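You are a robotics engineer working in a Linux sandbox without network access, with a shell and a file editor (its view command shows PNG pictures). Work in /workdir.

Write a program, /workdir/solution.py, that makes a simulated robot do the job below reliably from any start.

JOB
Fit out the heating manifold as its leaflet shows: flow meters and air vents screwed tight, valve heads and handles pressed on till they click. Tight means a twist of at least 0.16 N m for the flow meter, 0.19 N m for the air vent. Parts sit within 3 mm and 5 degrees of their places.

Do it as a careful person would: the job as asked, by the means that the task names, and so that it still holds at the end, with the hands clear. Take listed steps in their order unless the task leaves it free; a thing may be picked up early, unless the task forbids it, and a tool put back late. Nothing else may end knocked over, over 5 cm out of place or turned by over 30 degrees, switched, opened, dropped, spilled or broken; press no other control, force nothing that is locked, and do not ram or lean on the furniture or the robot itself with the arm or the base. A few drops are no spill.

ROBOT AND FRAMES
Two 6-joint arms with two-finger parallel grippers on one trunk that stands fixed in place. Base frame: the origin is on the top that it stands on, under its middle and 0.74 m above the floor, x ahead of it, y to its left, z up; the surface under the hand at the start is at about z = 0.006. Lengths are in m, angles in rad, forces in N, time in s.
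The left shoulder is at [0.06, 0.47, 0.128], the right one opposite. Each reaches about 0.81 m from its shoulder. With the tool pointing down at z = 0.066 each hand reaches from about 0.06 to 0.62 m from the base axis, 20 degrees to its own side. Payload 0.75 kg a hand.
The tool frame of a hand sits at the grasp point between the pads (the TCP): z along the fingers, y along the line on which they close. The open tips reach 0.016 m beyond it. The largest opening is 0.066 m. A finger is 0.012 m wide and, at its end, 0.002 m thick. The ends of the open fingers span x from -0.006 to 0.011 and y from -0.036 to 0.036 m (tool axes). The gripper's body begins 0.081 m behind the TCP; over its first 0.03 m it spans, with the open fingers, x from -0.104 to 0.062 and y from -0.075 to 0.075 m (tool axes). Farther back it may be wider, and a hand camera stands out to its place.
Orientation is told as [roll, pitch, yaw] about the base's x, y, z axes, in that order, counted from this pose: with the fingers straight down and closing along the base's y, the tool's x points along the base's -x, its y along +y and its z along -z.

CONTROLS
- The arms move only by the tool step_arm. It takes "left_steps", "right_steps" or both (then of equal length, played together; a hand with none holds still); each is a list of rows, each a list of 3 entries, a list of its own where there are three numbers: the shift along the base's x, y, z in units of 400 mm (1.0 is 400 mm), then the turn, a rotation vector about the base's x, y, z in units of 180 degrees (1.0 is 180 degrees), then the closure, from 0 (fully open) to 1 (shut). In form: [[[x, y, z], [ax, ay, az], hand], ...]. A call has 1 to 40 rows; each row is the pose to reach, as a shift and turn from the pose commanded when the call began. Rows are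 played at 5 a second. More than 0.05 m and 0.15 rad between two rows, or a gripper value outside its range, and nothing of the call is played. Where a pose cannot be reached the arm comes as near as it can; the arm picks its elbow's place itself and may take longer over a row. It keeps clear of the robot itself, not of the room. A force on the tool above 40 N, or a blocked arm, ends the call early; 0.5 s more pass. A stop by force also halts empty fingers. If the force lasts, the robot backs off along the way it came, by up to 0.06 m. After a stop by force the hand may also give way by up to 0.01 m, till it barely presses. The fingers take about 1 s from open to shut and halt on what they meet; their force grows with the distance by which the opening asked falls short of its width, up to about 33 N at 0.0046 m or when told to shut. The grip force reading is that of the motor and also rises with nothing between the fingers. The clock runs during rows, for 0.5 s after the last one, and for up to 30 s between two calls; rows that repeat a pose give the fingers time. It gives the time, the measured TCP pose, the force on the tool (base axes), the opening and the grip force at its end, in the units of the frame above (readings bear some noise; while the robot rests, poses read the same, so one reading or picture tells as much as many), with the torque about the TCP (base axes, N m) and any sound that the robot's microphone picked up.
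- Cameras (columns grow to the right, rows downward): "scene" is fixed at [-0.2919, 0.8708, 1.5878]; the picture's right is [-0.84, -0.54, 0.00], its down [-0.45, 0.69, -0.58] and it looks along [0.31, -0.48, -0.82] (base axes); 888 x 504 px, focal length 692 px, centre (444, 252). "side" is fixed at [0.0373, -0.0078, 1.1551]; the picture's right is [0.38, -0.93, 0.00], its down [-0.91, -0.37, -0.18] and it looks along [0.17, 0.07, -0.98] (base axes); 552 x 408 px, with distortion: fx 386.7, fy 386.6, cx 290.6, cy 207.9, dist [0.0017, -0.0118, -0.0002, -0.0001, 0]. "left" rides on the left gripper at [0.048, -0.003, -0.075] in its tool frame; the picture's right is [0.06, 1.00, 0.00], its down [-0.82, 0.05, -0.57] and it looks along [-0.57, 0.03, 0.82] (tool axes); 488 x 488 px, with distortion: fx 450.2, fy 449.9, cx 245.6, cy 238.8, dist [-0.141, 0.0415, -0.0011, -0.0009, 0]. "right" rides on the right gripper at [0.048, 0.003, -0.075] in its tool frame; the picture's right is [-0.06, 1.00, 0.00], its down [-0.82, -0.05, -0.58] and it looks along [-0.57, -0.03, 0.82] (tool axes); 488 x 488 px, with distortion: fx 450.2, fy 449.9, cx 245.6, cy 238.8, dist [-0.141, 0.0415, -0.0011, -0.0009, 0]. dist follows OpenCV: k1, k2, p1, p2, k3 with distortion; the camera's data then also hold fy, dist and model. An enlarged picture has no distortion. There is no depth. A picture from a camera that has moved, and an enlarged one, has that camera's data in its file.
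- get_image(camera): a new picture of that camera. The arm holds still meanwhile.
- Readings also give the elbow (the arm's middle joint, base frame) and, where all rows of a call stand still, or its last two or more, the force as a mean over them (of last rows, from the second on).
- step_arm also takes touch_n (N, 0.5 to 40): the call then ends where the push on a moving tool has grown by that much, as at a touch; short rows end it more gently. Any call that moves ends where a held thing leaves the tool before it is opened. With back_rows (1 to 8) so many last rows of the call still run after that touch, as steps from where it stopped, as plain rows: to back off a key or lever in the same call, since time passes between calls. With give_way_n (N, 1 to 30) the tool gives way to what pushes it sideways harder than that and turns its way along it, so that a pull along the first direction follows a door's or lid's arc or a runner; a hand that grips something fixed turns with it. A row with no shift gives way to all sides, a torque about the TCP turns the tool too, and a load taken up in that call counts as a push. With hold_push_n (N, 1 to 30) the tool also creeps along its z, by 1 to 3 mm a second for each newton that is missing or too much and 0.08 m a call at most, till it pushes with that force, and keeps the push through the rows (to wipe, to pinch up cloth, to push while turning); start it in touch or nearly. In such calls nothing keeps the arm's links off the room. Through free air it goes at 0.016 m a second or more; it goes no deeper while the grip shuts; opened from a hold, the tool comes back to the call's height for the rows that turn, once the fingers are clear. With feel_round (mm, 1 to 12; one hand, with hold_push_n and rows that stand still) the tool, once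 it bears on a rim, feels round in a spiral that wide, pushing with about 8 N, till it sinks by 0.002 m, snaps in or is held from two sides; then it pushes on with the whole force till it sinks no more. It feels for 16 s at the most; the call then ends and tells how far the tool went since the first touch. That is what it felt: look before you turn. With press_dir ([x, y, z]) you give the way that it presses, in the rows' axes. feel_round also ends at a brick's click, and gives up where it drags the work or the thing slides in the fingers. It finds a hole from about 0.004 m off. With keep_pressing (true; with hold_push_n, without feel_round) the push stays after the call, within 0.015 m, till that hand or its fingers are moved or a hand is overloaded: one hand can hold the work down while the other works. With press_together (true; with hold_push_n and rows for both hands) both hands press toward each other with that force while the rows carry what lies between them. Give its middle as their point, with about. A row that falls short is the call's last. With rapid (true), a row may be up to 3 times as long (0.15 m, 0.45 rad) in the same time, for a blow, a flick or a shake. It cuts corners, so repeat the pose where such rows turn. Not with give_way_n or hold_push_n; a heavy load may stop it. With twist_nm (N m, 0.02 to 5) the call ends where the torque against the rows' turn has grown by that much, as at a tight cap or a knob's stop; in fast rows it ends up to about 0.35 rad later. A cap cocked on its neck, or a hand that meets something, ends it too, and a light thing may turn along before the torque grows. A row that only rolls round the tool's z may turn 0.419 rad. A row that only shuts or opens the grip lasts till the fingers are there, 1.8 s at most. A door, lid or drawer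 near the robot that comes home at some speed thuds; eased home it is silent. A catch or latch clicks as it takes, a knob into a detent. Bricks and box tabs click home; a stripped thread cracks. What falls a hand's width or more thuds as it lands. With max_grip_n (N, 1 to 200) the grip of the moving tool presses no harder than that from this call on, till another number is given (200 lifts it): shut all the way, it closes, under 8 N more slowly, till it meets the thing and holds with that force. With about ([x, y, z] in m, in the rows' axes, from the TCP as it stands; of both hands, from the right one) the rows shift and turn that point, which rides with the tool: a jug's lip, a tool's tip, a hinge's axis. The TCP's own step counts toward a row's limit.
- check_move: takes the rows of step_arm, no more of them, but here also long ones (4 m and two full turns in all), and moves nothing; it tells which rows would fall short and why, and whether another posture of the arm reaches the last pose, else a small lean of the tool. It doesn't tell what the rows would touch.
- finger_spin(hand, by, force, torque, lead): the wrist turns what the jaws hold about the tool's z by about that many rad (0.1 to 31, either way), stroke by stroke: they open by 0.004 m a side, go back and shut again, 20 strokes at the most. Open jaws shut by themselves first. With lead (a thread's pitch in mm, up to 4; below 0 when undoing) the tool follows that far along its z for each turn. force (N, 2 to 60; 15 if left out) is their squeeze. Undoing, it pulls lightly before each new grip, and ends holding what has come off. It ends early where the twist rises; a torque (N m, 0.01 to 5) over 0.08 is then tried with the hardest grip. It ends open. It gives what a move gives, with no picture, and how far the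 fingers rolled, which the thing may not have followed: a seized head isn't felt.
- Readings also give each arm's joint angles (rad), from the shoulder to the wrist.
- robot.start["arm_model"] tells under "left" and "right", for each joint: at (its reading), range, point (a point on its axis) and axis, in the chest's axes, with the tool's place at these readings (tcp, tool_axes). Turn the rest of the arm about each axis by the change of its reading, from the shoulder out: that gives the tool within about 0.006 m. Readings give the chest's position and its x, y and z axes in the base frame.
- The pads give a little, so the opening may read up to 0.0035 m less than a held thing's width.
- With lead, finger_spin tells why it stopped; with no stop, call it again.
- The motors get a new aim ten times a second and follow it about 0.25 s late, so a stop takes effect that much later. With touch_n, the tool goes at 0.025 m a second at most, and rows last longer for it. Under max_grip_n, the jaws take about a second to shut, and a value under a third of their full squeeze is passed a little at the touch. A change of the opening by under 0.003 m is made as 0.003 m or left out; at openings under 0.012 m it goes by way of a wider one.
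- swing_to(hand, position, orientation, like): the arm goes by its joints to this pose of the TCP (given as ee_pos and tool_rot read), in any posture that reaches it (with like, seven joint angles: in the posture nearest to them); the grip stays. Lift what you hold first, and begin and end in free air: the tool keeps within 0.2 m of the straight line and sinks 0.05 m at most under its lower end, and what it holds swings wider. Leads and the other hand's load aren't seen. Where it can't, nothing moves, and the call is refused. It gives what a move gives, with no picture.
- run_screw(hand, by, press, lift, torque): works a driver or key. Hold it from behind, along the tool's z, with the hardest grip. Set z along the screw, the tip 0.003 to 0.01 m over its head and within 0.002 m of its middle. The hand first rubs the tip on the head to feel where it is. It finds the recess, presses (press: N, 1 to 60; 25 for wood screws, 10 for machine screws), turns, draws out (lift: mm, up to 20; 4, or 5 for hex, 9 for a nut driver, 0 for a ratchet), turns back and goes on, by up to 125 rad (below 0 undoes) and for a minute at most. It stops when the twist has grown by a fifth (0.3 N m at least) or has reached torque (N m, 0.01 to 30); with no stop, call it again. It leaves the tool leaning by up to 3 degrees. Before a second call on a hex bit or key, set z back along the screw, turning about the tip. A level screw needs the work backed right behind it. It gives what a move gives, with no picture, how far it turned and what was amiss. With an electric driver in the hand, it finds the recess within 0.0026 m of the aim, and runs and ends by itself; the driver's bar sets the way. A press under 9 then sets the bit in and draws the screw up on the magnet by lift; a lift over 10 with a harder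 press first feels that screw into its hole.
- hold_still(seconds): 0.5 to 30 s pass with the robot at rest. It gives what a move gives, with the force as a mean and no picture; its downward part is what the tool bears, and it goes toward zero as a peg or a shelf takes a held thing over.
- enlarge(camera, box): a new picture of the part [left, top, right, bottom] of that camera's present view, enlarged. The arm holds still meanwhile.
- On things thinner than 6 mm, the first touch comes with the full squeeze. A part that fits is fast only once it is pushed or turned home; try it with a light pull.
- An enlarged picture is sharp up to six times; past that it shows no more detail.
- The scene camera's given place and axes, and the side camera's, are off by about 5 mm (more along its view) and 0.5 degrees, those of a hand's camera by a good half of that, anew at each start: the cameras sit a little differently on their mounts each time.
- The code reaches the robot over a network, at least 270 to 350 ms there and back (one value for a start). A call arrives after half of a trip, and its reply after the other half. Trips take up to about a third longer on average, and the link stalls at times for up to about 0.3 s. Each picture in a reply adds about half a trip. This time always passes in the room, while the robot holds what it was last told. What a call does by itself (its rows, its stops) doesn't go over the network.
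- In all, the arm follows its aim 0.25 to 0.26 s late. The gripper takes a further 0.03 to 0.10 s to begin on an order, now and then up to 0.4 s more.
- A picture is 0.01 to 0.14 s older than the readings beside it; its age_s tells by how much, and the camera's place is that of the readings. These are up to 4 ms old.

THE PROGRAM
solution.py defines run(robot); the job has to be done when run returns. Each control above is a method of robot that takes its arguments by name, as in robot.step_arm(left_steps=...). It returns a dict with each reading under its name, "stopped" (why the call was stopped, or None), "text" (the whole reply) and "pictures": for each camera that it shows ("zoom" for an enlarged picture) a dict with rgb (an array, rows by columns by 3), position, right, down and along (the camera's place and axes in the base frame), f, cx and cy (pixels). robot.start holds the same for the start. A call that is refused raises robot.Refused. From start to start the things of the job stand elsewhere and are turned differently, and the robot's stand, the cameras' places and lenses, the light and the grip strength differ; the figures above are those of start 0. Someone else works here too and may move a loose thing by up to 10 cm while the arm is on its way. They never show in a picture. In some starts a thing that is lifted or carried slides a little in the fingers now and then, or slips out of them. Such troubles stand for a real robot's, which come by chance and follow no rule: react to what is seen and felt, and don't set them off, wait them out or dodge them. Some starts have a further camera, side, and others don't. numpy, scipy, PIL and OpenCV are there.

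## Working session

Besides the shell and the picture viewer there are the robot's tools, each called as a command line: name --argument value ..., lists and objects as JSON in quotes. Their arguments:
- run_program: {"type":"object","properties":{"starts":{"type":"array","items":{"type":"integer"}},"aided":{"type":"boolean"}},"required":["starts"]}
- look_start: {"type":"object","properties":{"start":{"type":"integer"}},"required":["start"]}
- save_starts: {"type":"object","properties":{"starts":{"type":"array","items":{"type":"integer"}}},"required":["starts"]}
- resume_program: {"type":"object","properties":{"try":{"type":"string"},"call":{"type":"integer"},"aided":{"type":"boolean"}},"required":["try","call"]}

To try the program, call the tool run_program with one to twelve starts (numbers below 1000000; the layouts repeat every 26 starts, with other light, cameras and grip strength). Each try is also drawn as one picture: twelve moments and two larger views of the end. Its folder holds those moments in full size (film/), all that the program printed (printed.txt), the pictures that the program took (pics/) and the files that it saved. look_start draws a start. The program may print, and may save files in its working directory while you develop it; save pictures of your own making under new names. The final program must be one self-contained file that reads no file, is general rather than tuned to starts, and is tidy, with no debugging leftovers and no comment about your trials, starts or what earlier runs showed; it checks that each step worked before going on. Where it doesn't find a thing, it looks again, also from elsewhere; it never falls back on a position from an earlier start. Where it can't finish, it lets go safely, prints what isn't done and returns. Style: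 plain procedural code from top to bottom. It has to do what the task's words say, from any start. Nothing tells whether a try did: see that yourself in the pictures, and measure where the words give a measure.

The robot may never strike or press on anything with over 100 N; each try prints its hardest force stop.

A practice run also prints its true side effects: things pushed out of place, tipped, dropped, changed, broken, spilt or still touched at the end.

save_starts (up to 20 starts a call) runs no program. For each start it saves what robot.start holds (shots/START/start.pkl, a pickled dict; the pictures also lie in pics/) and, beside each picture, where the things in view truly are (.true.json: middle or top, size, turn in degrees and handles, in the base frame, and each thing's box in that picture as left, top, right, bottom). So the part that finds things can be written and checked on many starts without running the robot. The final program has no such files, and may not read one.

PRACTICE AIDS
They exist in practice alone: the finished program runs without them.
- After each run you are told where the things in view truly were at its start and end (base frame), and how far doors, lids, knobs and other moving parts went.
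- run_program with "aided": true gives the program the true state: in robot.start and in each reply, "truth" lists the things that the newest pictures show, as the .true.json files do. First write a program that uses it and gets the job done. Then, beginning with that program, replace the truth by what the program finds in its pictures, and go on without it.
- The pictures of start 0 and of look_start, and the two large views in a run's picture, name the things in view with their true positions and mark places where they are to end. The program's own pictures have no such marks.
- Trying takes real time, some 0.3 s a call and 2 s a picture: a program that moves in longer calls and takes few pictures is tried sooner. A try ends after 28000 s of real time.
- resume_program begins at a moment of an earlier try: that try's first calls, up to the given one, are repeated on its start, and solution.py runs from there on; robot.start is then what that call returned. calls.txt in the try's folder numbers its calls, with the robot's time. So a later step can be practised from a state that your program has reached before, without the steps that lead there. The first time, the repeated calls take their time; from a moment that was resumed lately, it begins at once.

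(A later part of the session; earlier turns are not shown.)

```bash
cd /workdir; cat src/f_plan.py src/g_calib.py src/h_parts.py
```

```text
# ---------------------------------------------------------------- keeping clear

# The neighbouring job's things and the next bench, which are not to be touched.
NEIGHBOURS = [box((-0.067, 0.087), (-0.645, -0.407), (0, 0.027)), box((-0.15, -0.11), (-0.51, -0.425), (0, 0.027)),
              box((-0.16, 0.4), (-1.2, -0.55), (0, 0.06)), box((0.16, 0.4), (-1.0, -0.56), (0, 0.27)),
              box((-0.5, 0.6), (0.53, 1.2), (0, 0.17))]
LEAFLET_SLOPE = np.array([0.134, 0, 0.265])


def leaflet_solids():
    """The leaflet, from the middle of its lower front edge."""
    side = [(0, 0), (0.193, 0), LEAFLET_SLOPE[[0, 2]]]
    return [prism(side, 0.21, spin(np.pi / 2 * X), "white")]


def part_solids(but=None):
    return [s for part in S.parts if part is not but for s in placed(SHAPES[part.kind], part.pose)]


def robot_solids():
    solids = [rod((0, 0, 0), (0, 0, 0.16), 0.06), rod((0, 0, 0.1), (0, 0, 0.8), 0.04)]
    for hand in HANDS:
        foot = shoulder(hand) * [1, 1, 0]
        solids += [rod(foot, foot + 0.02 * Z, 0.112), rod(foot, foot + 0.16 * Z, 0.07)]
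    return placed(solids, invert(S.manifold))


def fixtures(but=None):
    fitted = [s for seat in S.seats if seat.state != "empty" and seat is not but for s in placed(SHAPES[seat.kind], seat.pose)]
    return MANIFOLD + fitted + NEIGHBOURS + placed(leaflet_solids(), S.leaflet) + robot_solids()


def obstacles(but=None):
    return fixtures(but) + part_solids(but)


def arm_balls(hand, joints, opening, load=np.zeros((0, 4))):
    """Centres (for each set of joints) and radii of balls that cover fingers, load, gripper and forearm."""
    arm = S.arms[hand]
    tool, elbow = linkage(hand, joints + arm.offsets)
    tool, elbow = arm.base @ tool, carry(arm.base, elbow)
    local = np.vstack([np.insert(finger_points(opening).reshape(-1, 3), 3, 0, 1), load, PALM])
    centres = local[:, :3] @ np.swapaxes(tool[:, :3, :3], 1, 2) + tool[:, None, :3, 3]
    wrist, along = centres[:, -1:], np.linspace(0.14, 1, 7)[:, None]
    return np.concatenate([centres, wrist + along * (elbow[:, None] - wrist)], 1), np.append(local[:, 3], [0.042] * 7)


def clearance(hand, joints, opening, solids, load=np.zeros((0, 4)), table=0.0, far=0.05):
    """For each set of joints, the least distance to the solids and the table (plus table), up to far."""
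    centres, radii = arm_balls(hand, joints, opening, load)
    gaps = np.minimum(centres[..., 2] - radii + table, far).min(1)
    groups = np.array_split(np.argsort(centres[0] @ (centres[0, -8] - centres[0, 0])), 8)
    spans = [(corners.min(0) - far, corners.max(0) + far) for corners in map(corners_of, solids)]
    for group in groups:
        points, size = centres[:, group], radii[group]
        lows, highs = (points - size[:, None]).min(1), (points + size[:, None]).max(1)
        overlaps = ((highs[:, None] > np.array(spans)[:, 0]) & (lows[:, None] < np.array(spans)[:, 1])).all(-1)
        for k in np.nonzero(overlaps.any(0))[0]:
            near = overlaps[:, k] & (gaps > -0.02)
            gaps[near] = np.minimum(gaps[near], (distance_to(solids[k], points[near]) - size).min(1))
    return gaps


def load_balls(hand):
    part = S.arms[hand].held
    return np.zeros((0, 4)) if part is None else part_balls(part.kind, part.grip)


def part_balls(kind, pose):
    points = carry(pose, np.vstack([corners_of(s)[::1 + 2 * (s.corners is None)] for s in SHAPES[kind]]))
    return np.insert(points, 3, 0, 1)


def between(a, b, step=0.05):
    return np.linspace(a, b, 2 + int(np.abs(b - a).max() / step))


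def raised(hand, joints, height, inward=0.0):
    """The same wrist angles, with the wrist higher and nearer to its shoulder."""
    pose = linkage(hand, joints)[0]
    wrist = pose[:3, 3] - HAND * pose[:3, 2] - shoulder(hand)
    reach = min(length(wrist[:2]) - inward, np.sqrt(max(0.585 ** 2 - (wrist[2] + height) ** 2, 0.01)))
    pose[:3, 3] += height * Z + unit(wrist * [1, 1, 0]) * (max(reach, 0.15) - length(wrist[:2]))
    return np.append(solve_linkage(hand, pose, 1)[:3], joints[3:])


def route(hand, start, goal, margin=0.03):
    """Joint waypoints from start to goal that keep clear of everything, or None."""
    solids, load, opening = obstacles(), load_balls(hand), S.last[hand + "_grip_width"]
    ends = clearance(hand, np.array([start, goal]), opening, solids, load)
    for height, inward in product((0, 0.05, 0.1, 0.16, 0.24), (0, 0.1, 0.2)):
        stops = [start, raised(hand, start, height, inward), raised(hand, goal, height, inward), goal]
        path = np.vstack([between(a, b) for a, b in zip(stops, stops[1:])])
        tips = linkage(hand, path)[0][:, :3, 3]
        needed = np.minimum(margin, (ends[:, None] - 0.003 + 0.2 * length(tips - tips[[0, -1], None])).min(0))
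        if (clearance(hand, path, opening, solids, load) > needed).all():
            return path
    return None


def travel(hand, goal):
    """Take the arm through free air to these joint readings; gives whether it got there."""
    start = joints_now(hand)
    path = route(hand, start, goal)
    if path is None:
        note('no route', hand, start, goal)
        return False
    S.arms[hand].trim = np.zeros(6)
    return not follow(hand, path)["stopped"] and np.abs(joints_now(hand) - goal).max() < 0.15


def park(hand):
    return np.abs(joints_now(hand) - PARK).max() < 0.1 or travel(hand, PARK)


# ---------------------------------------------------------------- finding the manifold, gauging the arms

PARK = np.array([-0.3, -0.45, 1.6, 0, 1.7, -0.3])


def wake(robot):
    S.robot, S.last, S.arms, S.views = robot, robot.start, {}, []
    S.parts, S.heard, S.known_merits = [], [], {}  # the loose parts; the sounds so far
    S.seats = [Record(kind=kind, pose=pose, state="empty") for kind in HOMES for pose in HOMES[kind]]
    for hand in HANDS:
        mount = invert(read_pose(hand, robot.start)) @ camera_pose(robot.start["pictures"][hand])
        S.arms[hand] = Record(base=np.eye(4), offsets=np.zeros(6), told_mount=mount, mount=mount, doubt=0.005,
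                              closure=0.0, way=np.zeros(6), trim=np.zeros(6), held=None, sightings=[], bench_tints=[], errors=np.zeros(18))


def spot_manifold(camera):
    """The manifold's pose in the robot's frame as a fixed camera shows it, or None."""
    picture = call("get_image", camera=camera)["pictures"][camera]
    view = make_view(picture, camera_pose(picture))
    guesses = [frame(turn(yaw * Z), (x, y, 0))
               for x, y, yaw in product((0.28, 0.38), np.arange(-0.2, 0.31, 0.1), np.arange(-0.15, 0.16, 0.05))]
    fits = []
    for _, pose in slide_outline(view, MANIFOLD, guesses, 0.07 / view.pose[2, 3], 0.01, shrink=1)[:4]:
        start = frame(turn(turn_of(pose)[2] * Z), drop_onto(view, project(view, pose[:3, 3]), 0))
        fits.append(fit_outline([view], MANIFOLD, start, [0.02, 0.02, 1e-4, 0.01, 0.01, 0.05], (3, 2, 2), 0.006))
    best = max(fits, key=lambda fit: fit.share, default=None)
    return best.pose if best and best.share > 0.5 else None


def arm_with(hand, errors):
    """Base, joint offsets and camera mount that go with a set of errors."""
    arm = S.arms[hand]
    return (invert(S.manifold) @ shift(errors[:3]) @ spin(errors[3:6], shoulder(hand)), errors[6:12],
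            nudged(arm.told_mount, errors[12:], np.eye(3)))


def sight_manifold(view, span):
    """Note where the manifold truly lies in this view; gives whether it was made out."""
    start, eye, axis = np.eye(4), view.pose[:3, 3], view.pose[:3, 2]
    blockers = part_solids()
    if span:
        rolls = [spin(roll * axis, eye) for roll in np.arange(-int(span / 0.03), span / 0.03) * 0.02]
        start = (slide_outline(view, MANIFOLD, rolls, span, 0.005, blockers) or [(0, start)])[0][1]
    fit = fit_outline([view], MANIFOLD, start, [0.015] * 3 + [0.04] * 3, (10, 7, 5, 3, 2, 2), 0.004, blockers)
    note('sight', view.hand, round(fit.share, 2), fit.count, np.round(fit.pose[:3, 3] * 1000, 1), np.round(np.degrees(turn_of(fit.pose)), 2))
    if fit.share < 0.6 or fit.count < 250:
        return False
    spread = invert(fit.sureness) * 4 + np.diag([0.0003] * 3 + [0.002] * 3) ** 2
    S.arms[view.hand].sightings.append((view.joints, invert(view.pose) @ fit.pose, np.linalg.cholesky(invert(spread)).T))
    return True


def gauge(hand):
    """Fit the arm's errors to all of its sightings of the manifold."""
    arm = S.arms[hand]
    joints, seen, weights = map(np.array, zip(*arm.sightings))
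    doubt = np.array([0.02, 0.02, 0.004, 0.004, 0.004, 0.02, 0.002, 0.015, 0.015, 0.05, 0.05, 0.06] + [0.003] * 3 + [0.005] * 3)

    def misfit(scaled):
        base, offsets, mount = arm_with(hand, scaled * doubt)
        poses = base @ linkage(hand, joints + offsets)[0] @ mount @ seen
        return np.append(weights @ np.hstack([poses[:, :3, 3], turn_of(poses)])[..., None], scaled)

    result = least_squares(misfit, arm.errors / doubt, loss="soft_l1", f_scale=2)
    arm.errors = result.x * doubt
    arm.base, arm.offsets, arm.mount = arm_with(hand, arm.errors)
    return np.sqrt(np.mean(result.fun[:-18] ** 2))


def viewpoint(hand, target, distance, heading, tilt):
    """The tool pose from which the hand's camera sees target in the free part of its picture."""
    pose = pointing(np.zeros(3), heading, tilt)
    camera = pose @ S.arms[hand].mount
    return shift(target - carry(camera, distance * unit(np.array([0, -0.1, 1])))) @ pose


def calibrate(hand):
    """Look at the manifold from many sides and fit the arm's errors; gives whether that worked."""
    arm = S.arms[hand]
    foot = carry(arm.base, shoulder(hand))
    poses = np.array([viewpoint(hand, np.array([0, y, 0.06]), distance, np.arctan2(y - foot[1], -foot[0]) + heading, tilt)
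                      for y, distance, heading, tilt in product((-0.19, -0.1, 0, 0.09), (0.22, 0.3, 0.36),
                                                                np.linspace(-1.8, 1.8, 9), (-0.45, -0.1, 0.25))])
    joints = joints_for(hand, poses)
    joints = joints[reachable(joints) & (joints[:, 4] > 0.6) & (joints[:, 2] > 0.65) & (clearance(hand, joints, OPEN, obstacles(), far=0.06) > 0.055)]
    chosen = [joints[length((joints - np.median(joints, 0))).argmin()]]
    while len(chosen) < 16:
        chosen.append(joints[length((joints[:, None] - chosen) * [2, 1.5, 1.5, 1.5, 1.5, 0.7]).min(1).argmax()])
    for batch in (chosen[:9], chosen[9:]):
        while batch and len(arm.sightings) < 9:
            nearest = int(np.argmin(np.abs(np.array(batch) - joints_now(hand)).max(1))) if arm.sightings else 0
            if travel(hand, batch.pop(nearest)):
                view = look(hand)
                S.views.append(view)
                if sight_manifold(view, 0.2 if len(arm.sightings) < 3 else 0.06):
                    misfit = gauge(hand)
                    note('gauge', round(misfit, 2), np.round(arm.errors[:3] * 1000, 1), np.round(np.degrees(arm.errors[3:12]), 2), np.round(arm.errors[12:15] * 1000, 1), np.round(np.degrees(arm.errors[15:]), 2))
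    arm.doubt = 0.0015
    for view in S.views:
        view.pose = tool_at(view.hand, view.joints) @ S.arms[view.hand].mount
    return len(arm.sightings) >= 6


# ---------------------------------------------------------------- making out the parts

# Mean and spread of log(red / green), log(blue / green) and log(green), each against the bench's.
TINTS = {"bench": ((0, 0, -0.1), (0.05, 0.06, 0.22)), "shadow": ((0, -0.03, -0.6), (0.07, 0.1, 0.35)),
         "wood": ((0.27, -0.3, 0.1), (0.08, 0.13, 0.5)), "brass": ((0.3, -0.95, -0.1), (0.12, 0.35, 0.5)),
         "red": ((1.1, -0.05, -0.7), (0.35, 0.15, 0.5)), "blue": ((-0.55, 0.55, -0.3), (0.25, 0.2, 0.4)),
         "white": ((0.03, 0.02, 0.5), (0.06, 0.08, 0.22)), "grey": ((0.02, 0.06, 0.25), (0.06, 0.08, 0.22)),
         "dark": ((0, 0, -0.9), (0.15, 0.2, 0.4)), "clear": ((0.05, 0.05, 0.1), (0.1, 0.1, 0.25))}
KEY_TINT = {"flow meter": "red", "air vent": "brass", "valve head": "white", "red handle": "red", "blue handle": "blue"}
LYING_HEIGHT = {"flow meter": 0.013, "air vent": 0.0165, "valve head": 0.02, "red handle": 0.008, "blue handle": 0.008}


def spot_leaflet():
    """The leaflet's pose: where its white face stands out most from what lies round it."""
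    up, t = unit(LEAFLET_SLOPE), np.linspace(0.02, 0.98, 24)[:, None]
    sides = [((t - 0.5) * 0.42 * Y, up), (t * LEAFLET_SLOPE / 2 - 0.21 * Y, Y), (t * LEAFLET_SLOPE / 2 + 0.21 * Y, -Y)]
    best = np.array([0.15, 0.03, 0])
    for step, counts in ((0.008, (12, 16, 3)), (0.002, (4, 4, 4))):
        tries = best + step * np.array(list(product(*(range(-n, n + 1) for n in counts)))) * [1, 1, 4]
        poses, score = frame(about(2, tries[:, 2]), tries * [1, 1, 0]), 0
        for view, sign in product(S.views, (1, -1)):
            points = np.vstack([edge + sign * (0.002 + step / 2) * inward for edge, inward in sides])
            pixels = project(view, points @ np.swapaxes(poses[:, :3, :3], 1, 2) + poses[:, None, :3, 3])
            white = np.where(is_free(view, pixels), sample(view.tone.min(2), pixels), np.nan)
            if sign < 0:
                score = score + np.nansum(np.clip(inside - white, -0.1, 0.1), 1)
            inside = white
        best = tries[score.argmax()]
    return poses[score.argmax()]


def weigh_tints(view):
    """Add to the view, at half size, the odds of each pixel's showing each of the parts' tints."""
    cells, eye = S.cells[S.cells[:, 2] < 0.02] * [1, 1, 0], view.pose[:3, 3]
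    rgb = cv2.resize(view.rgb.astype(np.float32), None, fx=0.5, fy=0.5, interpolation=cv2.INTER_AREA) + 6
    pixels = project(view, cells)
    pixels = pixels[is_free(view, pixels) & ~hidden(fixtures(), eye, cells)]
    samples = S.arms[view.hand].bench_tints
    if len(pixels) > 12:
        samples.append(np.log(np.median(sample(rgb, pixels[None] / 2)[0], 0)))
    bench = np.median(samples, 0) if samples else np.log([125, 123, 115])
    bench += samples[-1][1] - bench[1] if len(pixels) > 12 else 0
    r, g, b = np.moveaxis(np.log(rgb) - bench, -1, 0)
    tint = np.dstack([r - g, b - g, g]).astype(np.float32)
    chance = {name: (1 + (((tint - np.float32(mean)) / np.float32(spread)) ** 2).sum(2) / 8) ** -5.5 / np.prod(spread)
              for name, (mean, spread) in TINTS.items()}
    ground = 0.5 * chance["bench"] + 0.2 * chance["shadow"] + 0.3 * chance["wood"] + 0.1
    view.open = (view.free & ~paint(view, [corners_of(s) for s in fixtures()[2:] if s.half], 2))[::2, ::2]
    view.odds = np.array([np.clip(np.log((chance[name] + 0.1) / ground), -2, 3) * view.open for name in TINTS], np.float16)


def drawn(view, solids):
    """Sample pixels (at half size) that the solids cover, the tint meant for each, and the area each stands for."""
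    eye, corners = view.pose[:3, 3], np.vstack([corners_of(s) for s in solids])
    depth = (corners.mean(0) - eye) @ view.pose[:3, 2]
    stride = max(round(0.002 * view.f / max(depth, 0.05) / 2), 1)
    extent = np.clip(project(view, corners) / 2, 0, np.array(view.open.shape[::-1]) - 1).astype(int)
    pixels = np.stack(np.meshgrid(*map(np.arange, extent.min(0), extent.max(0), (stride, stride))), -1).reshape(-1, 2)
    entries = np.array([ray_entry(s, eye, rays_through(view, 2 * pixels + 0.5)) for s in solids])
    hit = np.isfinite(entries).any(0)
    tints = np.array([list(TINTS).index(s.colour) for s in solids])[entries.argmin(0)]
    return pixels[hit], tints[hit], (2 * stride * depth / view.f) ** 2


def likeness(view, kind, pose):
    """The odds summed over the area (cm2) where the part would show, and that area."""
    pixels, tints, area = drawn(view, placed(SHAPES[kind], pose))
    u, v = pixels.T
    return np.array([view.odds[tints, v, u].sum(dtype=float), view.open[v, u].sum()]) * area * 1e4


def ground_under(point):
    return max([0.0] + [2 * s.half for s in MANIFOLD[:2] if distance_to(s, point * [1, 1, 0]) < 0.001])


def resting_poses(kind, point):
    """The ways in which the part may rest with its middle over point."""
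    low, high = np.array([(p.min(), p.max()) for p in [np.vstack([corners_of(s) for s in SHAPES[kind]])[:, 2]]])[0]
    ground, handle = ground_under(point), "handle" in kind
    near_edge = min(abs(distance_to(s, point * [1, 1, 0] + s.half * Z)) for s in MANIFOLD[:2]) < 0.03
    ways = [(np.pi / 2 + lean, LYING_HEIGHT[kind] + abs(lean) * 0.015, 24) for lean in (0, -0.35, 0.35)[:1 + 2 * near_edge]]
    ways += [(0, -low, 24 if handle else 1), (np.pi, high, 24 if handle else 1)]
    return [frame(turn(yaw * Z) @ turn(tilt * X), (*point[:2], ground + height))
            for tilt, height, count in ways for yaw in np.arange(count) * 2 * np.pi / count]


def slide_tints(view, kind, pose, span=0.02):
    """Slide the part, keeping its height, to where the tints suit it best; gives the odds and the pose."""
    pixels, tints, area = drawn(view, placed(SHAPES[kind], pose))
    steps = np.unique(np.round(np.linspace(-1, 1, 15) * span * view.f / length(pose[:3, 3] - view.pose[:3, 3]) / 2).astype(int))
    moves = np.array(list(product(steps, steps)))
    u, v = np.moveaxis(np.clip(pixels + moves[:, None], 0, np.array(view.open.shape[::-1]) - 1), -1, 0)
    odds = view.odds[tints, v, u].sum(1, dtype=float) * area * 1e4
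    middle = drop_onto(view, project(view, pose[:3, 3]) + 2 * moves[odds.argmax()], pose[2, 3])
    return odds.max(), frame(pose[:3, :3], middle)


def blobs(view, tint):
    """Where patches of this tint lie that no known part accounts for, and their areas (cm2)."""
    known = paint(view, [corners_of(s) for s in part_solids()], 5)[::2, ::2]
    odds = view.odds[list(TINTS).index(tint)]
    mask = cv2.morphologyEx(((odds > 1.5) & ~known).astype(np.uint8), cv2.MORPH_OPEN, np.ones((3, 3)))
    _, _, stats, middles = cv2.connectedComponentsWithStats(mask)
    points = drop_onto(view, 2 * middles[1:] + 0.5, 0.018)
    areas = stats[1:, 4] * (2 * (points - view.pose[:3, 3]) @ view.pose[:3, 2] / view.f) ** 2 * 1e4
    return [(point, area) for point, area in zip(points, areas)
            if 1.2 < area < 60 and length(S.cells - point).min() < 0.03]


def views_of(point, views, most=4):
    """The views that show the point best."""
    def worth(view):
        ring = project(view, point + 0.025 * np.vstack([np.eye(3), -np.eye(3), np.zeros(3)]))
        u, v = np.clip(ring / 2, 0, np.array(view.open.shape[::-1]) - 1).astype(int).T
        return view.open[v, u].mean() ** 2 / length(point - view.pose[:3, 3])
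    return [view for view in sorted(views, key=worth)[::-1][:most] if worth(view) > 0.4]


def fit_part(kind, pose, views, reaches=(6, 4, 3, 2)):
    """Fit a part's pose to the views; adds how well its tints suit them."""
    doubt = [0.006, 0.006, 0.0015, 0.04, 0.04, 0.15]
    fit = fit_outline(views, SHAPES[kind], pose, doubt, reaches, 0.002, fixtures())
    odds, area = sum(likeness(view, kind, fit.pose) for view in views)
    fit.kind, fit.odds, fit.area = kind, odds / (area + 1), area
    fit.merit = odds / len(views) * fit.share
    return fit


def identify(point, tint, views):
    """The part that best accounts for a patch of tint at point."""
    views = views_of(point, views)
    if not views:
        return None
    fits = []
    for kind in (kind for kind in SHAPES if KEY_TINT[kind] == tint):
        poses = [slide_tints(views[0], kind, pose, 0.03)[1] for pose in resting_poses(kind, point)]
        poses.sort(key=lambda pose: -sum(likeness(view, kind, pose)[0] for view in views))
        fits += [fit_part(kind, pose, views) for pose in poses[:5]]
    best = max(fits, key=lambda fit: fit.merit)
    return fit_part(best.kind, best.pose, views)


def convincing(fit):
    return fit.odds > 0.8 and fit.share > 0.3 and fit.area > 5


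def strike_off(part):
    S.parts = [other for other in S.parts if other is not part]


def notice(views):
    """Strike off the loose parts that these new views show to be gone, and add those that they show anew."""
    for view in views:
        weigh_tints(view)
        for part in list(S.parts):
            odds, area = likeness(view, part.kind, part.pose)
            clear = not hidden(part_solids(part), view.pose[:3, 3], part.pose[None, :3, 3]).any()
            if clear and area > 6 and odds < -0.3 * area:
                note('gone', part.kind, np.round(part.pose[:3, 3] * 1000), round(odds / area, 2), round(area))
                strike_off(part)
                S.views = [view]
    seeds = [(area / length(point - view.pose[:3, 3]), tint, point)
             for view in views for tint in set(KEY_TINT.values()) for point, area in blobs(view, tint)]
    tried = []
    for _, tint, point in sorted(seeds, key=lambda seed: -seed[0]):
        if all(distance_to(s, point) > 0.012 for s in part_solids()) and all(t != tint or length(p - point) > 0.015 for t, p in tried):
            tried.append((tint, point))
            fit = identify(point, tint, S.views)
            if fit and convincing(fit) and all(length(p.pose[:3, 3] - fit.pose[:3, 3]) > 0.018 for p in S.parts):
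                note('found', fit.kind, np.round(fit.pose[:3, 3] * 1000), np.round(fit.pose[:3, 2], 2), round(fit.odds, 2), round(fit.share, 2), round(fit.area))
                S.parts.append(Record(kind=fit.kind, pose=fit.pose, failures=0))
```

```bash
cd /workdir; cat src/i_survey.py src/j_grips.py
```

```text
# ---------------------------------------------------------------- looking over the bench

def bench_cells():
    """Points at a part's height all over the bench where a part may lie."""
    cells = np.array(list(product(np.arange(-0.34, 0.27, 0.02), np.arange(-0.44, 0.53, 0.02), [0.0])))
    cells[:, 2] = 0.018 + np.max([2 * s.half * (distance_to(s, cells) < 0.001) for s in MANIFOLD[:2]], 0)
    return cells[np.min([distance_to(s, cells) for s in fixtures()], 0) > 0.008]


def cells_shown(pose, cells, solids):
    """Which cells a hand's camera at this pose shows well, clear of its open fingers."""
    local = (cells - pose[:3, 3]) @ pose[:3, :3]
    u, v = np.abs(local[:, 0] / local[:, 2]), local[:, 1] / local[:, 2]
    shown = ((local[:, 2] > 0.1) & (length(local) < 0.52) & (np.abs(v) < 0.47)
             & ((u < 0.2 + 0.25 * np.maximum(v, 0)) | (v < -0.36) & (u < 0.45))
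             & (unit(pose[:3, 3] - cells)[:, 2] > 0.7))
    shown[shown] = ~hidden(solids, pose[:3, 3], cells[shown])
    return shown


def survey_stations(hand, cells):
    """Postures high over the bench, and the cells that each shows."""
    poses = []
    for swing_angle, reach, tilt, roll in product(np.linspace(-0.1, 1.28, 9), (0.2, 0.29, 0.38, 0.46), (-0.45, -0.1, 0.3),
                                                  (-2.8, -1.5, 0, 1.5, 2.8)):
        heading = SIDE[hand] * swing_angle
        wrist = shoulder(hand) + reach * turn(heading * Z) @ X + (0.43 - 0.3 * reach) * Z
        poses.append(pointing(wrist, heading, tilt) @ spin(roll * Z) @ shift(HAND * Z))
    joints = solve_linkage(hand, np.array(poses), 1)
    joints = joints[reachable(joints) & (joints[:, 2] > 0.6) & (clearance(hand, joints, OPEN, obstacles()) > 0.04)]
    solids = [s for s in obstacles() if max(s.radius, s.half) > 0.02]
    return joints, np.array([cells_shown(pose, cells, solids) for pose in tool_at(hand, joints) @ S.arms[hand].mount])


def take_over(hand):
    """Only one arm works at a time: park the other."""
    return park(HANDS[hand == "left"])


def look_from(hand, joints):
    """Go there and look; gives the view, or None."""
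    if not (take_over(hand) and travel(hand, joints)):
        return None
    S.views.append(look(hand))
    return S.views[-1]


def empty_seats(kind):
    return [seat for seat in S.seats if seat.kind == kind and seat.state == "empty"]


def all_found():
    return all(sum(part.kind == kind for part in S.parts) >= len(empty_seats(kind)) for kind in HOMES)


def survey():
    """Look over the bench, first where it has been seen least, till all loose parts are accounted for."""
    solids = obstacles()
    seen = sum((cells_shown(view.pose, S.cells, solids) for view in S.views), np.zeros(len(S.cells)))
    for hand, least in zip(HANDS[::-1] * 3, (25, 25, 4, 4, 1, 1)):
        if all_found():
            break
        joints, shown = survey_stations(hand, S.cells)
        own = np.where(carry(S.manifold, S.cells)[:, 1] * SIDE[hand] < 0.03, 1, 0.3)
        for _ in range(10):
            gain = shown @ (0.25 ** seen * own) / (1 + 0.1 * np.abs(joints - joints_now(hand)).max(1))
            best = gain.argmax()
            if gain[best] < least or all_found():
                break
            view = look_from(hand, joints[best])
            if view:
                notice([view])
                seen += shown[best]
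            shown[best] = False


def stations_for(hand, target, distances=(0.19, 0.24), margin=0.025):
    """Postures from which the hand's camera has a clear sight of target, and its directions from there."""
    poses = np.array([viewpoint(hand, target, distance, heading, tilt)
                      for distance, heading, tilt in product(distances, np.arange(-np.pi, np.pi, np.pi / 12), (-0.6, -0.3, 0, 0.3))])
    joints = joints_for(hand, poses)
    joints = joints[reachable(joints) & (joints[:, 2] > 0.55) & (joints[:, 4] > 0.5)]
    joints = joints[clearance(hand, joints, OPEN, obstacles()) > margin]
    eyes, solids = (tool_at(hand, joints) @ S.arms[hand].mount)[:, :3, 3], fixtures()
    round_about = target + 0.018 * np.array([X, -X, Y, -Y, Z])
    sight = np.array([1 - hidden(solids, eye, round_about).mean() for eye in eyes])
    return joints, unit(eyes - target), sight


def begin(robot):
    """Find the manifold, gauge both arms on it, and find the leaflet and the parts."""
    wake(robot)
    for hand in HANDS:
        swing(hand, PARK)
    S.manifold = spot_manifold("scene")
    S.leaflet = shift((0.09, 0.03, 0))
    for hand in HANDS:
        S.arms[hand].base = invert(S.manifold)
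    for hand in HANDS:
        take_over(hand)
        calibrate(hand)
        joints, directions, sight = stations_for(hand, np.array([0.07, 0.03 - 0.2 * SIDE[hand], 0.09]), (0.25, 0.3), 0.04)
        if len(joints):
            look_from(hand, joints[(directions @ unit(np.array([-0.6, 0, 0.8]))).argmax()])
    S.manifold[:3, 3] = np.mean([invert(S.arms[hand].base)[:3, 3] for hand in HANDS], 0)
    S.leaflet = spot_leaflet()
    note('leaflet', S.leaflet[:2, 3], turn_of(S.leaflet)[2])
    S.cells = bench_cells()
    for view in S.views:
        weigh_tints(view)
    notice(S.views)
    survey()
    checkpoint('surveyed')


# ---------------------------------------------------------------- choosing grips

# The places where a part is gripped: its width there, how far above its middle that is, and the turn about its z
# from its x to the line on which the fingers close. The first is the one by which it is set on its seat.
HANDLE_SITES = [(0.016, -0.002, np.pi / 2), (0.056, 0.005, 0)]
SITES = {"flow meter": [(0.0266, -0.002, 0)], "air vent": [(0.032, 0.004, 0)], "valve head": [(0.04, 0.006, 0)],
         "red handle": HANDLE_SITES, "blue handle": HANDLE_SITES}
# By how much a part stands above its home before it is screwed or pressed.
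PERCH = {"flow meter": 0.006, "air vent": 0.006, "valve head": 0.0, "red handle": 0.0, "blue handle": 0.0}
PAD_X = 0.002  # the pads' middle in the tool frame
CIRCLE = np.arange(36) * np.pi / 18
SLANTS = np.radians(np.arange(0, 151, 7.5))
GOOD_PLAN = 2.6


def is_handle(kind):
    return kind.endswith("handle")


def opening_for(width, spare=0.016):
    return min(width + spare, OPEN)


def grip_pose(site, slant, flip, x=PAD_X, z=0.0):
    """The tool in the part's frame: slanted away from its top, holding the site at x, z of the pads."""
    return (frame(about(2, site[2]), site[1] * Z) @ frame(about(0, slant) @ DOWN @ about(2, (flip - 0.5) * np.pi))
            @ shift((-x, 0, -z)))


def turned_about_axis(kind, pose):
    """The poses in which the part looks the same."""
    if is_handle(kind):
        return pose @ frame(about(2, np.array([0, np.pi])))
    return axis_frame(pose[:3, 2], pose[:3, 3]) @ frame(about(2, CIRCLE))


def rate_paths(hand, paths, opening, solids, least=0.002):
    """For short paths of tool poses: how well the arm can follow each (below 0: not at all), and its joints."""
    merits, postures = np.full(len(paths), -1.0), np.zeros((*paths.shape[:2], 6))
    for bend in (1, -1):
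        joints = joints_for(hand, paths, bend)
        able = np.nonzero(reachable(joints).all(1) & (np.abs(np.diff(joints, axis=1)).max((1, 2)) < 0.6))[0]
        if len(able):
            joints = joints[able]
            gaps = clearance(hand, joints.reshape(-1, 6), opening, solids, table=0.008, far=0.01).reshape(len(able), -1).min(1)
            merit = (np.where(gaps > least, 1 + 100 * gaps, -9) - 0.04 * np.abs(joints[:, 0, 3])
                     - np.maximum(0.6 - np.abs(joints[..., 4]).min(1), 0) - np.maximum(0.7 - joints[..., 2].min(1), 0)
                     - 1.5 * np.maximum(0.25 - np.minimum(joints - JOINT_LOW, JOINT_HIGH - joints)[..., [3, 5]].min((1, 2)), 0))
            better = merit > merits[able]
            merits[able[better]], postures[able[better]] = merit[better], joints[better]
    return merits, postures


def pad_point(site, tool, ground):
    """Where on the pads (x, z) a part on the ground has to be held for the fingertips to keep off the ground."""
    tips = np.array([(x, side * opening_for(site[0]) / 2, FINGER[0, 0]) for x in FINGER[0, 1:3] for side in (-1, 1)])
    toward = unit(np.array([-0.7 * tool[2, 0], 0, 1 - 0.7 * tool[2, 2]]))
    depth = max((ground + 0.003 - carry(tool, tips)[:, 2].min()) / -(tool[2, :3] @ toward), 0.002)
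    return tuple(np.round(PAD_X * X + np.ceil(depth / 0.002 - 0.3) * 0.002 * toward, 3)[[0, 2]])


def approaches(tools):
    return np.stack([tools @ shift(-back * Z) for back in (0.055, 0.025, 0)], 1)


def ways_to_pick(hand, part, site):
    """For each grip (site, slant, flip, x, z) that can be taken on the part, the best way to take it."""
    ground, twins, styles, tools = ground_under(part.pose[:3, 3]), turned_about_axis(part.kind, part.pose), [], []
    for slant, flip in product(SLANTS, (0, 1)):
        for tool in twins @ grip_pose(site, slant, flip):
            if tool[2, 2] < -0.45 and abs(tool[2, 1]) < 0.4:
                x, z = pad_point(site, tool, ground)
                if z < 0.0135:
                    styles.append((site, slant, flip, x, z))
                    tools.append(tool @ shift((PAD_X - x, 0, -z)))
    if not tools:
        return {}
    tools, depths = np.array(tools), np.array([style[4] for style in styles])
    merits, postures = rate_paths(hand, approaches(tools), opening_for(site[0]), obstacles(part))
    merits = np.where(merits > 0, np.maximum(merits - 0.8 * np.abs(tools[:, 2, 1]) - 15 * depths, 0.01), -1)
    ranked = {styles[i][:3]: i for i in np.argsort(merits) if merits[i] > 0}
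    return {styles[i]: Record(merit=merits[i], joints=postures[i], tool=tools[i], opening=opening_for(site[0]), width=site[0])
            for i in ranked.values()}


def pinches(part):
    """All tool poses from which the fingertips would get some hold of the part: pose, opening, width and worth."""
    middle, floor = part.pose[:3, 3], ground_under(part.pose[:3, 3]) + 0.003
    cloud, found = surface_of(placed(SHAPES[part.kind], part.pose)) - middle, []
    places = np.array(list(product(np.arange(-0.024, 0.025, 0.002), np.arange(-0.016, 0.015, 0.003))))
    for heading, lean in product(CIRCLE[:18], (0, -0.12, 0.12, -0.3, 0.3, -0.55, 0.55, -0.8, 0.8)):
        rot = pointing(middle, heading, lean)[:3, :3]
        local = cloud @ rot
        x, beyond = np.abs(local[:, 0] - places[:, :1]), local[:, 2] - places[:, 1:]
        inset = np.minimum(-beyond, 0.005 - 0.27 * beyond - x)
        sides = [[np.where(inset > least, side * local[:, 1], -1) for least in (-0.002, 0, 0.003)] for side in (-1, 1)]
        (left, right), touches = np.array(sides).max(-1), np.array(sides)[:, 2].argmax(-1)
        width, span = left[1] + right[1], left[0] + right[0]
        skew = length((local[touches[0]] - local[touches[1]])[:, ::2]) / np.maximum(width, 0.001)
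        worth = (-150 * (width - left[2] - right[2]) - 0.5 * np.maximum(skew - 0.25, 0) - 15 * np.abs(places[:, 0])
                 - 0.4 * abs(lean) - 10 * np.maximum(0.004 - places[:, 1], 0))
        tips = middle + np.column_stack([places[:, 0], (right[0] - left[0]) / 2, places[:, 1]]) @ rot.T
        for i in np.nonzero((worth > -0.8) & (width > 0.005) & (span < 0.06) & (tips[:, 2] - 0.007 * abs(lean) > floor))[0]:
            for flip in (0, np.pi):
                tool = frame(rot @ about(2, flip), tips[i]) @ shift((-PAD_X, 0, -FINGER[0, 0]))
                found.append((tool, min(np.ceil(span[i] / 0.004 + 1.5) * 0.004, OPEN), width[i], worth[i]))
    return found


def way_to_pinch(part):
    """For a part that allows no side grip: the hand and the best way to get any hold of it, or None."""
    found, solids, ways = pinches(part), obstacles(part), []
    for hand, opening in product(HANDS, {pinch[1] for pinch in found}):
        tools, _, widths, worths = map(np.array, zip(*[pinch for pinch in found if pinch[1] == opening]))
        merits, postures = rate_paths(hand, approaches(tools), opening, solids, 0.0005)
        merits = np.where(merits > 0, 1 + merits + worths + 0.25 * np.random.default_rng(part.failures).random(len(tools)) * min(part.failures, 2), -1)
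        best = merits.argmax()
        ways.append((hand, Record(merit=merits[best], joints=postures[best], tool=tools[best], opening=opening, width=widths[best])))
    return max((way for way in ways if way[1].merit > 0), key=lambda way: way[1].merit, default=None)


def rate_puts(hand, width, tools):
    """For each tool pose: how well a held part can be lowered to it and left there, and the joints on the way."""
    paths = np.stack([shift(0.045 * Z) @ tools, shift(0.02 * Z) @ tools, tools, tools @ shift(-0.04 * Z)], 1)
    return rate_paths(hand, paths, opening_for(width, 0.01), obstacles())


def next_seats(kind):
    """The empty seats that leave no gap between fitted parts, where the fingers would lack room."""
    row = [seat for seat in S.seats if seat.kind == kind]
    filled = [i for i, seat in enumerate(row) if seat.state != "empty"]
    return [seat for i, seat in enumerate(row) if seat.state == "empty" and (not filled or {i - 1, i + 1} & set(filled))]


def way_to_seat(hand, kind, grip):
    """The best way to set a part (grip: its pose in the tool frame) on one of the next seats, or None."""
    if grip[2, 2] > 0.05 or (abs(grip[1, 1]) < 0.97 if is_handle(kind) else abs(grip[1, 2]) > 0.2):
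        return None
    seats, poses = zip(*[(seat, pose) for seat in next_seats(kind) for pose in turned_about_axis(kind, seat.pose)])
    tools = shift(PERCH[kind] * Z) @ np.array(poses) @ invert(grip)
    merits, postures = rate_puts(hand, SITES[kind][0][0], tools)
    best = merits.argmax()
    merit = merits[best] - 0.6 * max(grip[2, 2] + 0.6, 0)
    return Record(merit=merit, joints=postures[best], tool=tools[best], seat=seats[best]) if merits[best] > 0 else None


def seat_merit(hand, kind, style):
    """How well a grip serves to set the part on a seat; remembered until the seats change."""
    key = (hand, kind, style, tuple(seat.state == "empty" for seat in S.seats))
    if key not in S.known_merits:
        way = way_to_seat(hand, kind, invert(grip_pose(*style)))
        S.known_merits[key] = way.merit if way else -9
    return S.known_merits[key]


def onward_merits(poses, site, slants, gain):
    """How well a part is taken from each pose on the bench; gain(hand, style) tells what a grip is good for."""
    best = np.zeros(len(poses))
    for hand, slant, flip in product(HANDS, slants, (0, 1)):
        style = (site, slant, flip, *pad_point(site, poses[0] @ grip_pose(site, slant, flip), 0))
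        if style[4] < 0.0135 and gain(hand, style) > 0:
            merits = rate_paths(hand, approaches(poses @ grip_pose(*style)), opening_for(site[0]), obstacles())[0]
            best = np.maximum(best, (merits > 0) * (merits + gain(hand, style)))
    best = best.reshape(-1, 12)
    return (0.8 * best + 0.1 * np.roll(best, 1, 1) + 0.1 * np.roll(best, -1, 1)).ravel()


def lay_bys(kind):
    """Poses in which a part may be left on the free bench, and how well it goes on to a seat from each."""
    def seating(hand, style):
        return seat_merit(hand, kind, style)

    spots = np.array(list(product(np.arange(-0.22, -0.04, 0.035), np.arange(-0.33, 0.4, 0.05), [LYING_HEIGHT[kind]])))
    spots = spots[np.min([distance_to(s, spots) for s in obstacles()], 0) > 0.05]
    lying = np.array([frame(about(2, yaw) @ about(0, -np.pi / 2), spot) for spot in spots for yaw in CIRCLE[::3]])
    if not is_handle(kind):
        return lying, onward_merits(lying, SITES[kind][0], SLANTS[5:12:2], seating)
    # A handle can be had by its flat sides only once it stands, and stood up only from a steep grip on its wing tips.
    standing = shift((0.013 - LYING_HEIGHT[kind]) * Z) @ lying @ spin(np.pi / 2 * X)
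    return np.concatenate([lying, standing]), np.append(onward_merits(lying, HANDLE_SITES[1], SLANTS[5:7], lambda *_: 0.5),
                                                        onward_merits(standing, HANDLE_SITES[0], SLANTS[:3], seating))


def way_to_lay_by(hand, kind, grip, width, places):
    """The best way to leave a held part on the bench so that it can be taken anew, or None."""
    poses, onward = places
    twins = turned_about_axis(kind, grip)
    tools = poses @ invert(twins[twins[:, 2, 1].argmax()])
    merits, postures = rate_puts(hand, width, tools)
    merits = np.where(merits > 0, merits + onward + 0.3 - 0.5 * length(tools[:, :3, 3]), -1)
    best = merits.argmax()
    return Record(merit=merits[best], joints=postures[best], tool=tools[best], pose=poses[best]) if merits[best] > 0 else None


def choose_pick(parts, direct=True):
    """Which of these parts (all of one kind) to take next, the hand and the way, or None.

    Best is a grip that also serves to set the part on a seat; else one with which it can be laid by.
    """
    kind = parts[0].kind
    picks = [(part, hand, style, way) for part, hand, site in product(parts, HANDS, SITES[kind])
             for style, way in ways_to_pick(hand, part, site).items()]
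    ease = np.array([way.merit - 0.3 * part.failures for part, _, _, way in picks])
    if not picks or ease.max() < 0.5:
        for part in sorted(parts, key=lambda part: part.failures):
            pinch = way_to_pinch(part)
            if pinch:
                note('pinch', kind, np.round(part.pose[:3, 3] * 1000), pinch[0], round(pinch[1].merit, 2), np.round(pinch[1].tool[:3, 3] * 1000), np.round(pinch[1].tool[:3, 1:3].T.ravel(), 2), round(pinch[1].width, 3), round(pinch[1].opening, 3))
                return (part, *pinch)
    if not picks:
        return None
    merits = ease + [seat_merit(hand, kind, style) if direct else -9 for _, hand, style, _ in picks]
    if merits.max() < GOOD_PLAN:
        places = lay_bys(kind)
        for i in np.argsort(-ease)[:40]:
            _, hand, style, way = picks[i]
            detour = way_to_lay_by(hand, kind, invert(grip_pose(*style)), way.width, places)
            if detour:
                merits[i] = max(merits[i], ease[i] + detour.merit - 5.2)
    part, hand, style, way = picks[merits.argmax()]
    note('choose', kind, np.round(part.pose[:3, 3] * 1000), np.round(part.pose[:3, 2], 2), hand, style[0][0], np.round(style[1:], 3), 'pick', round(way.merit, 2), 'seat', round(seat_merit(hand, kind, style), 2), 'total', round(max(merits), 2), len(picks))
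    return part, hand, way
```

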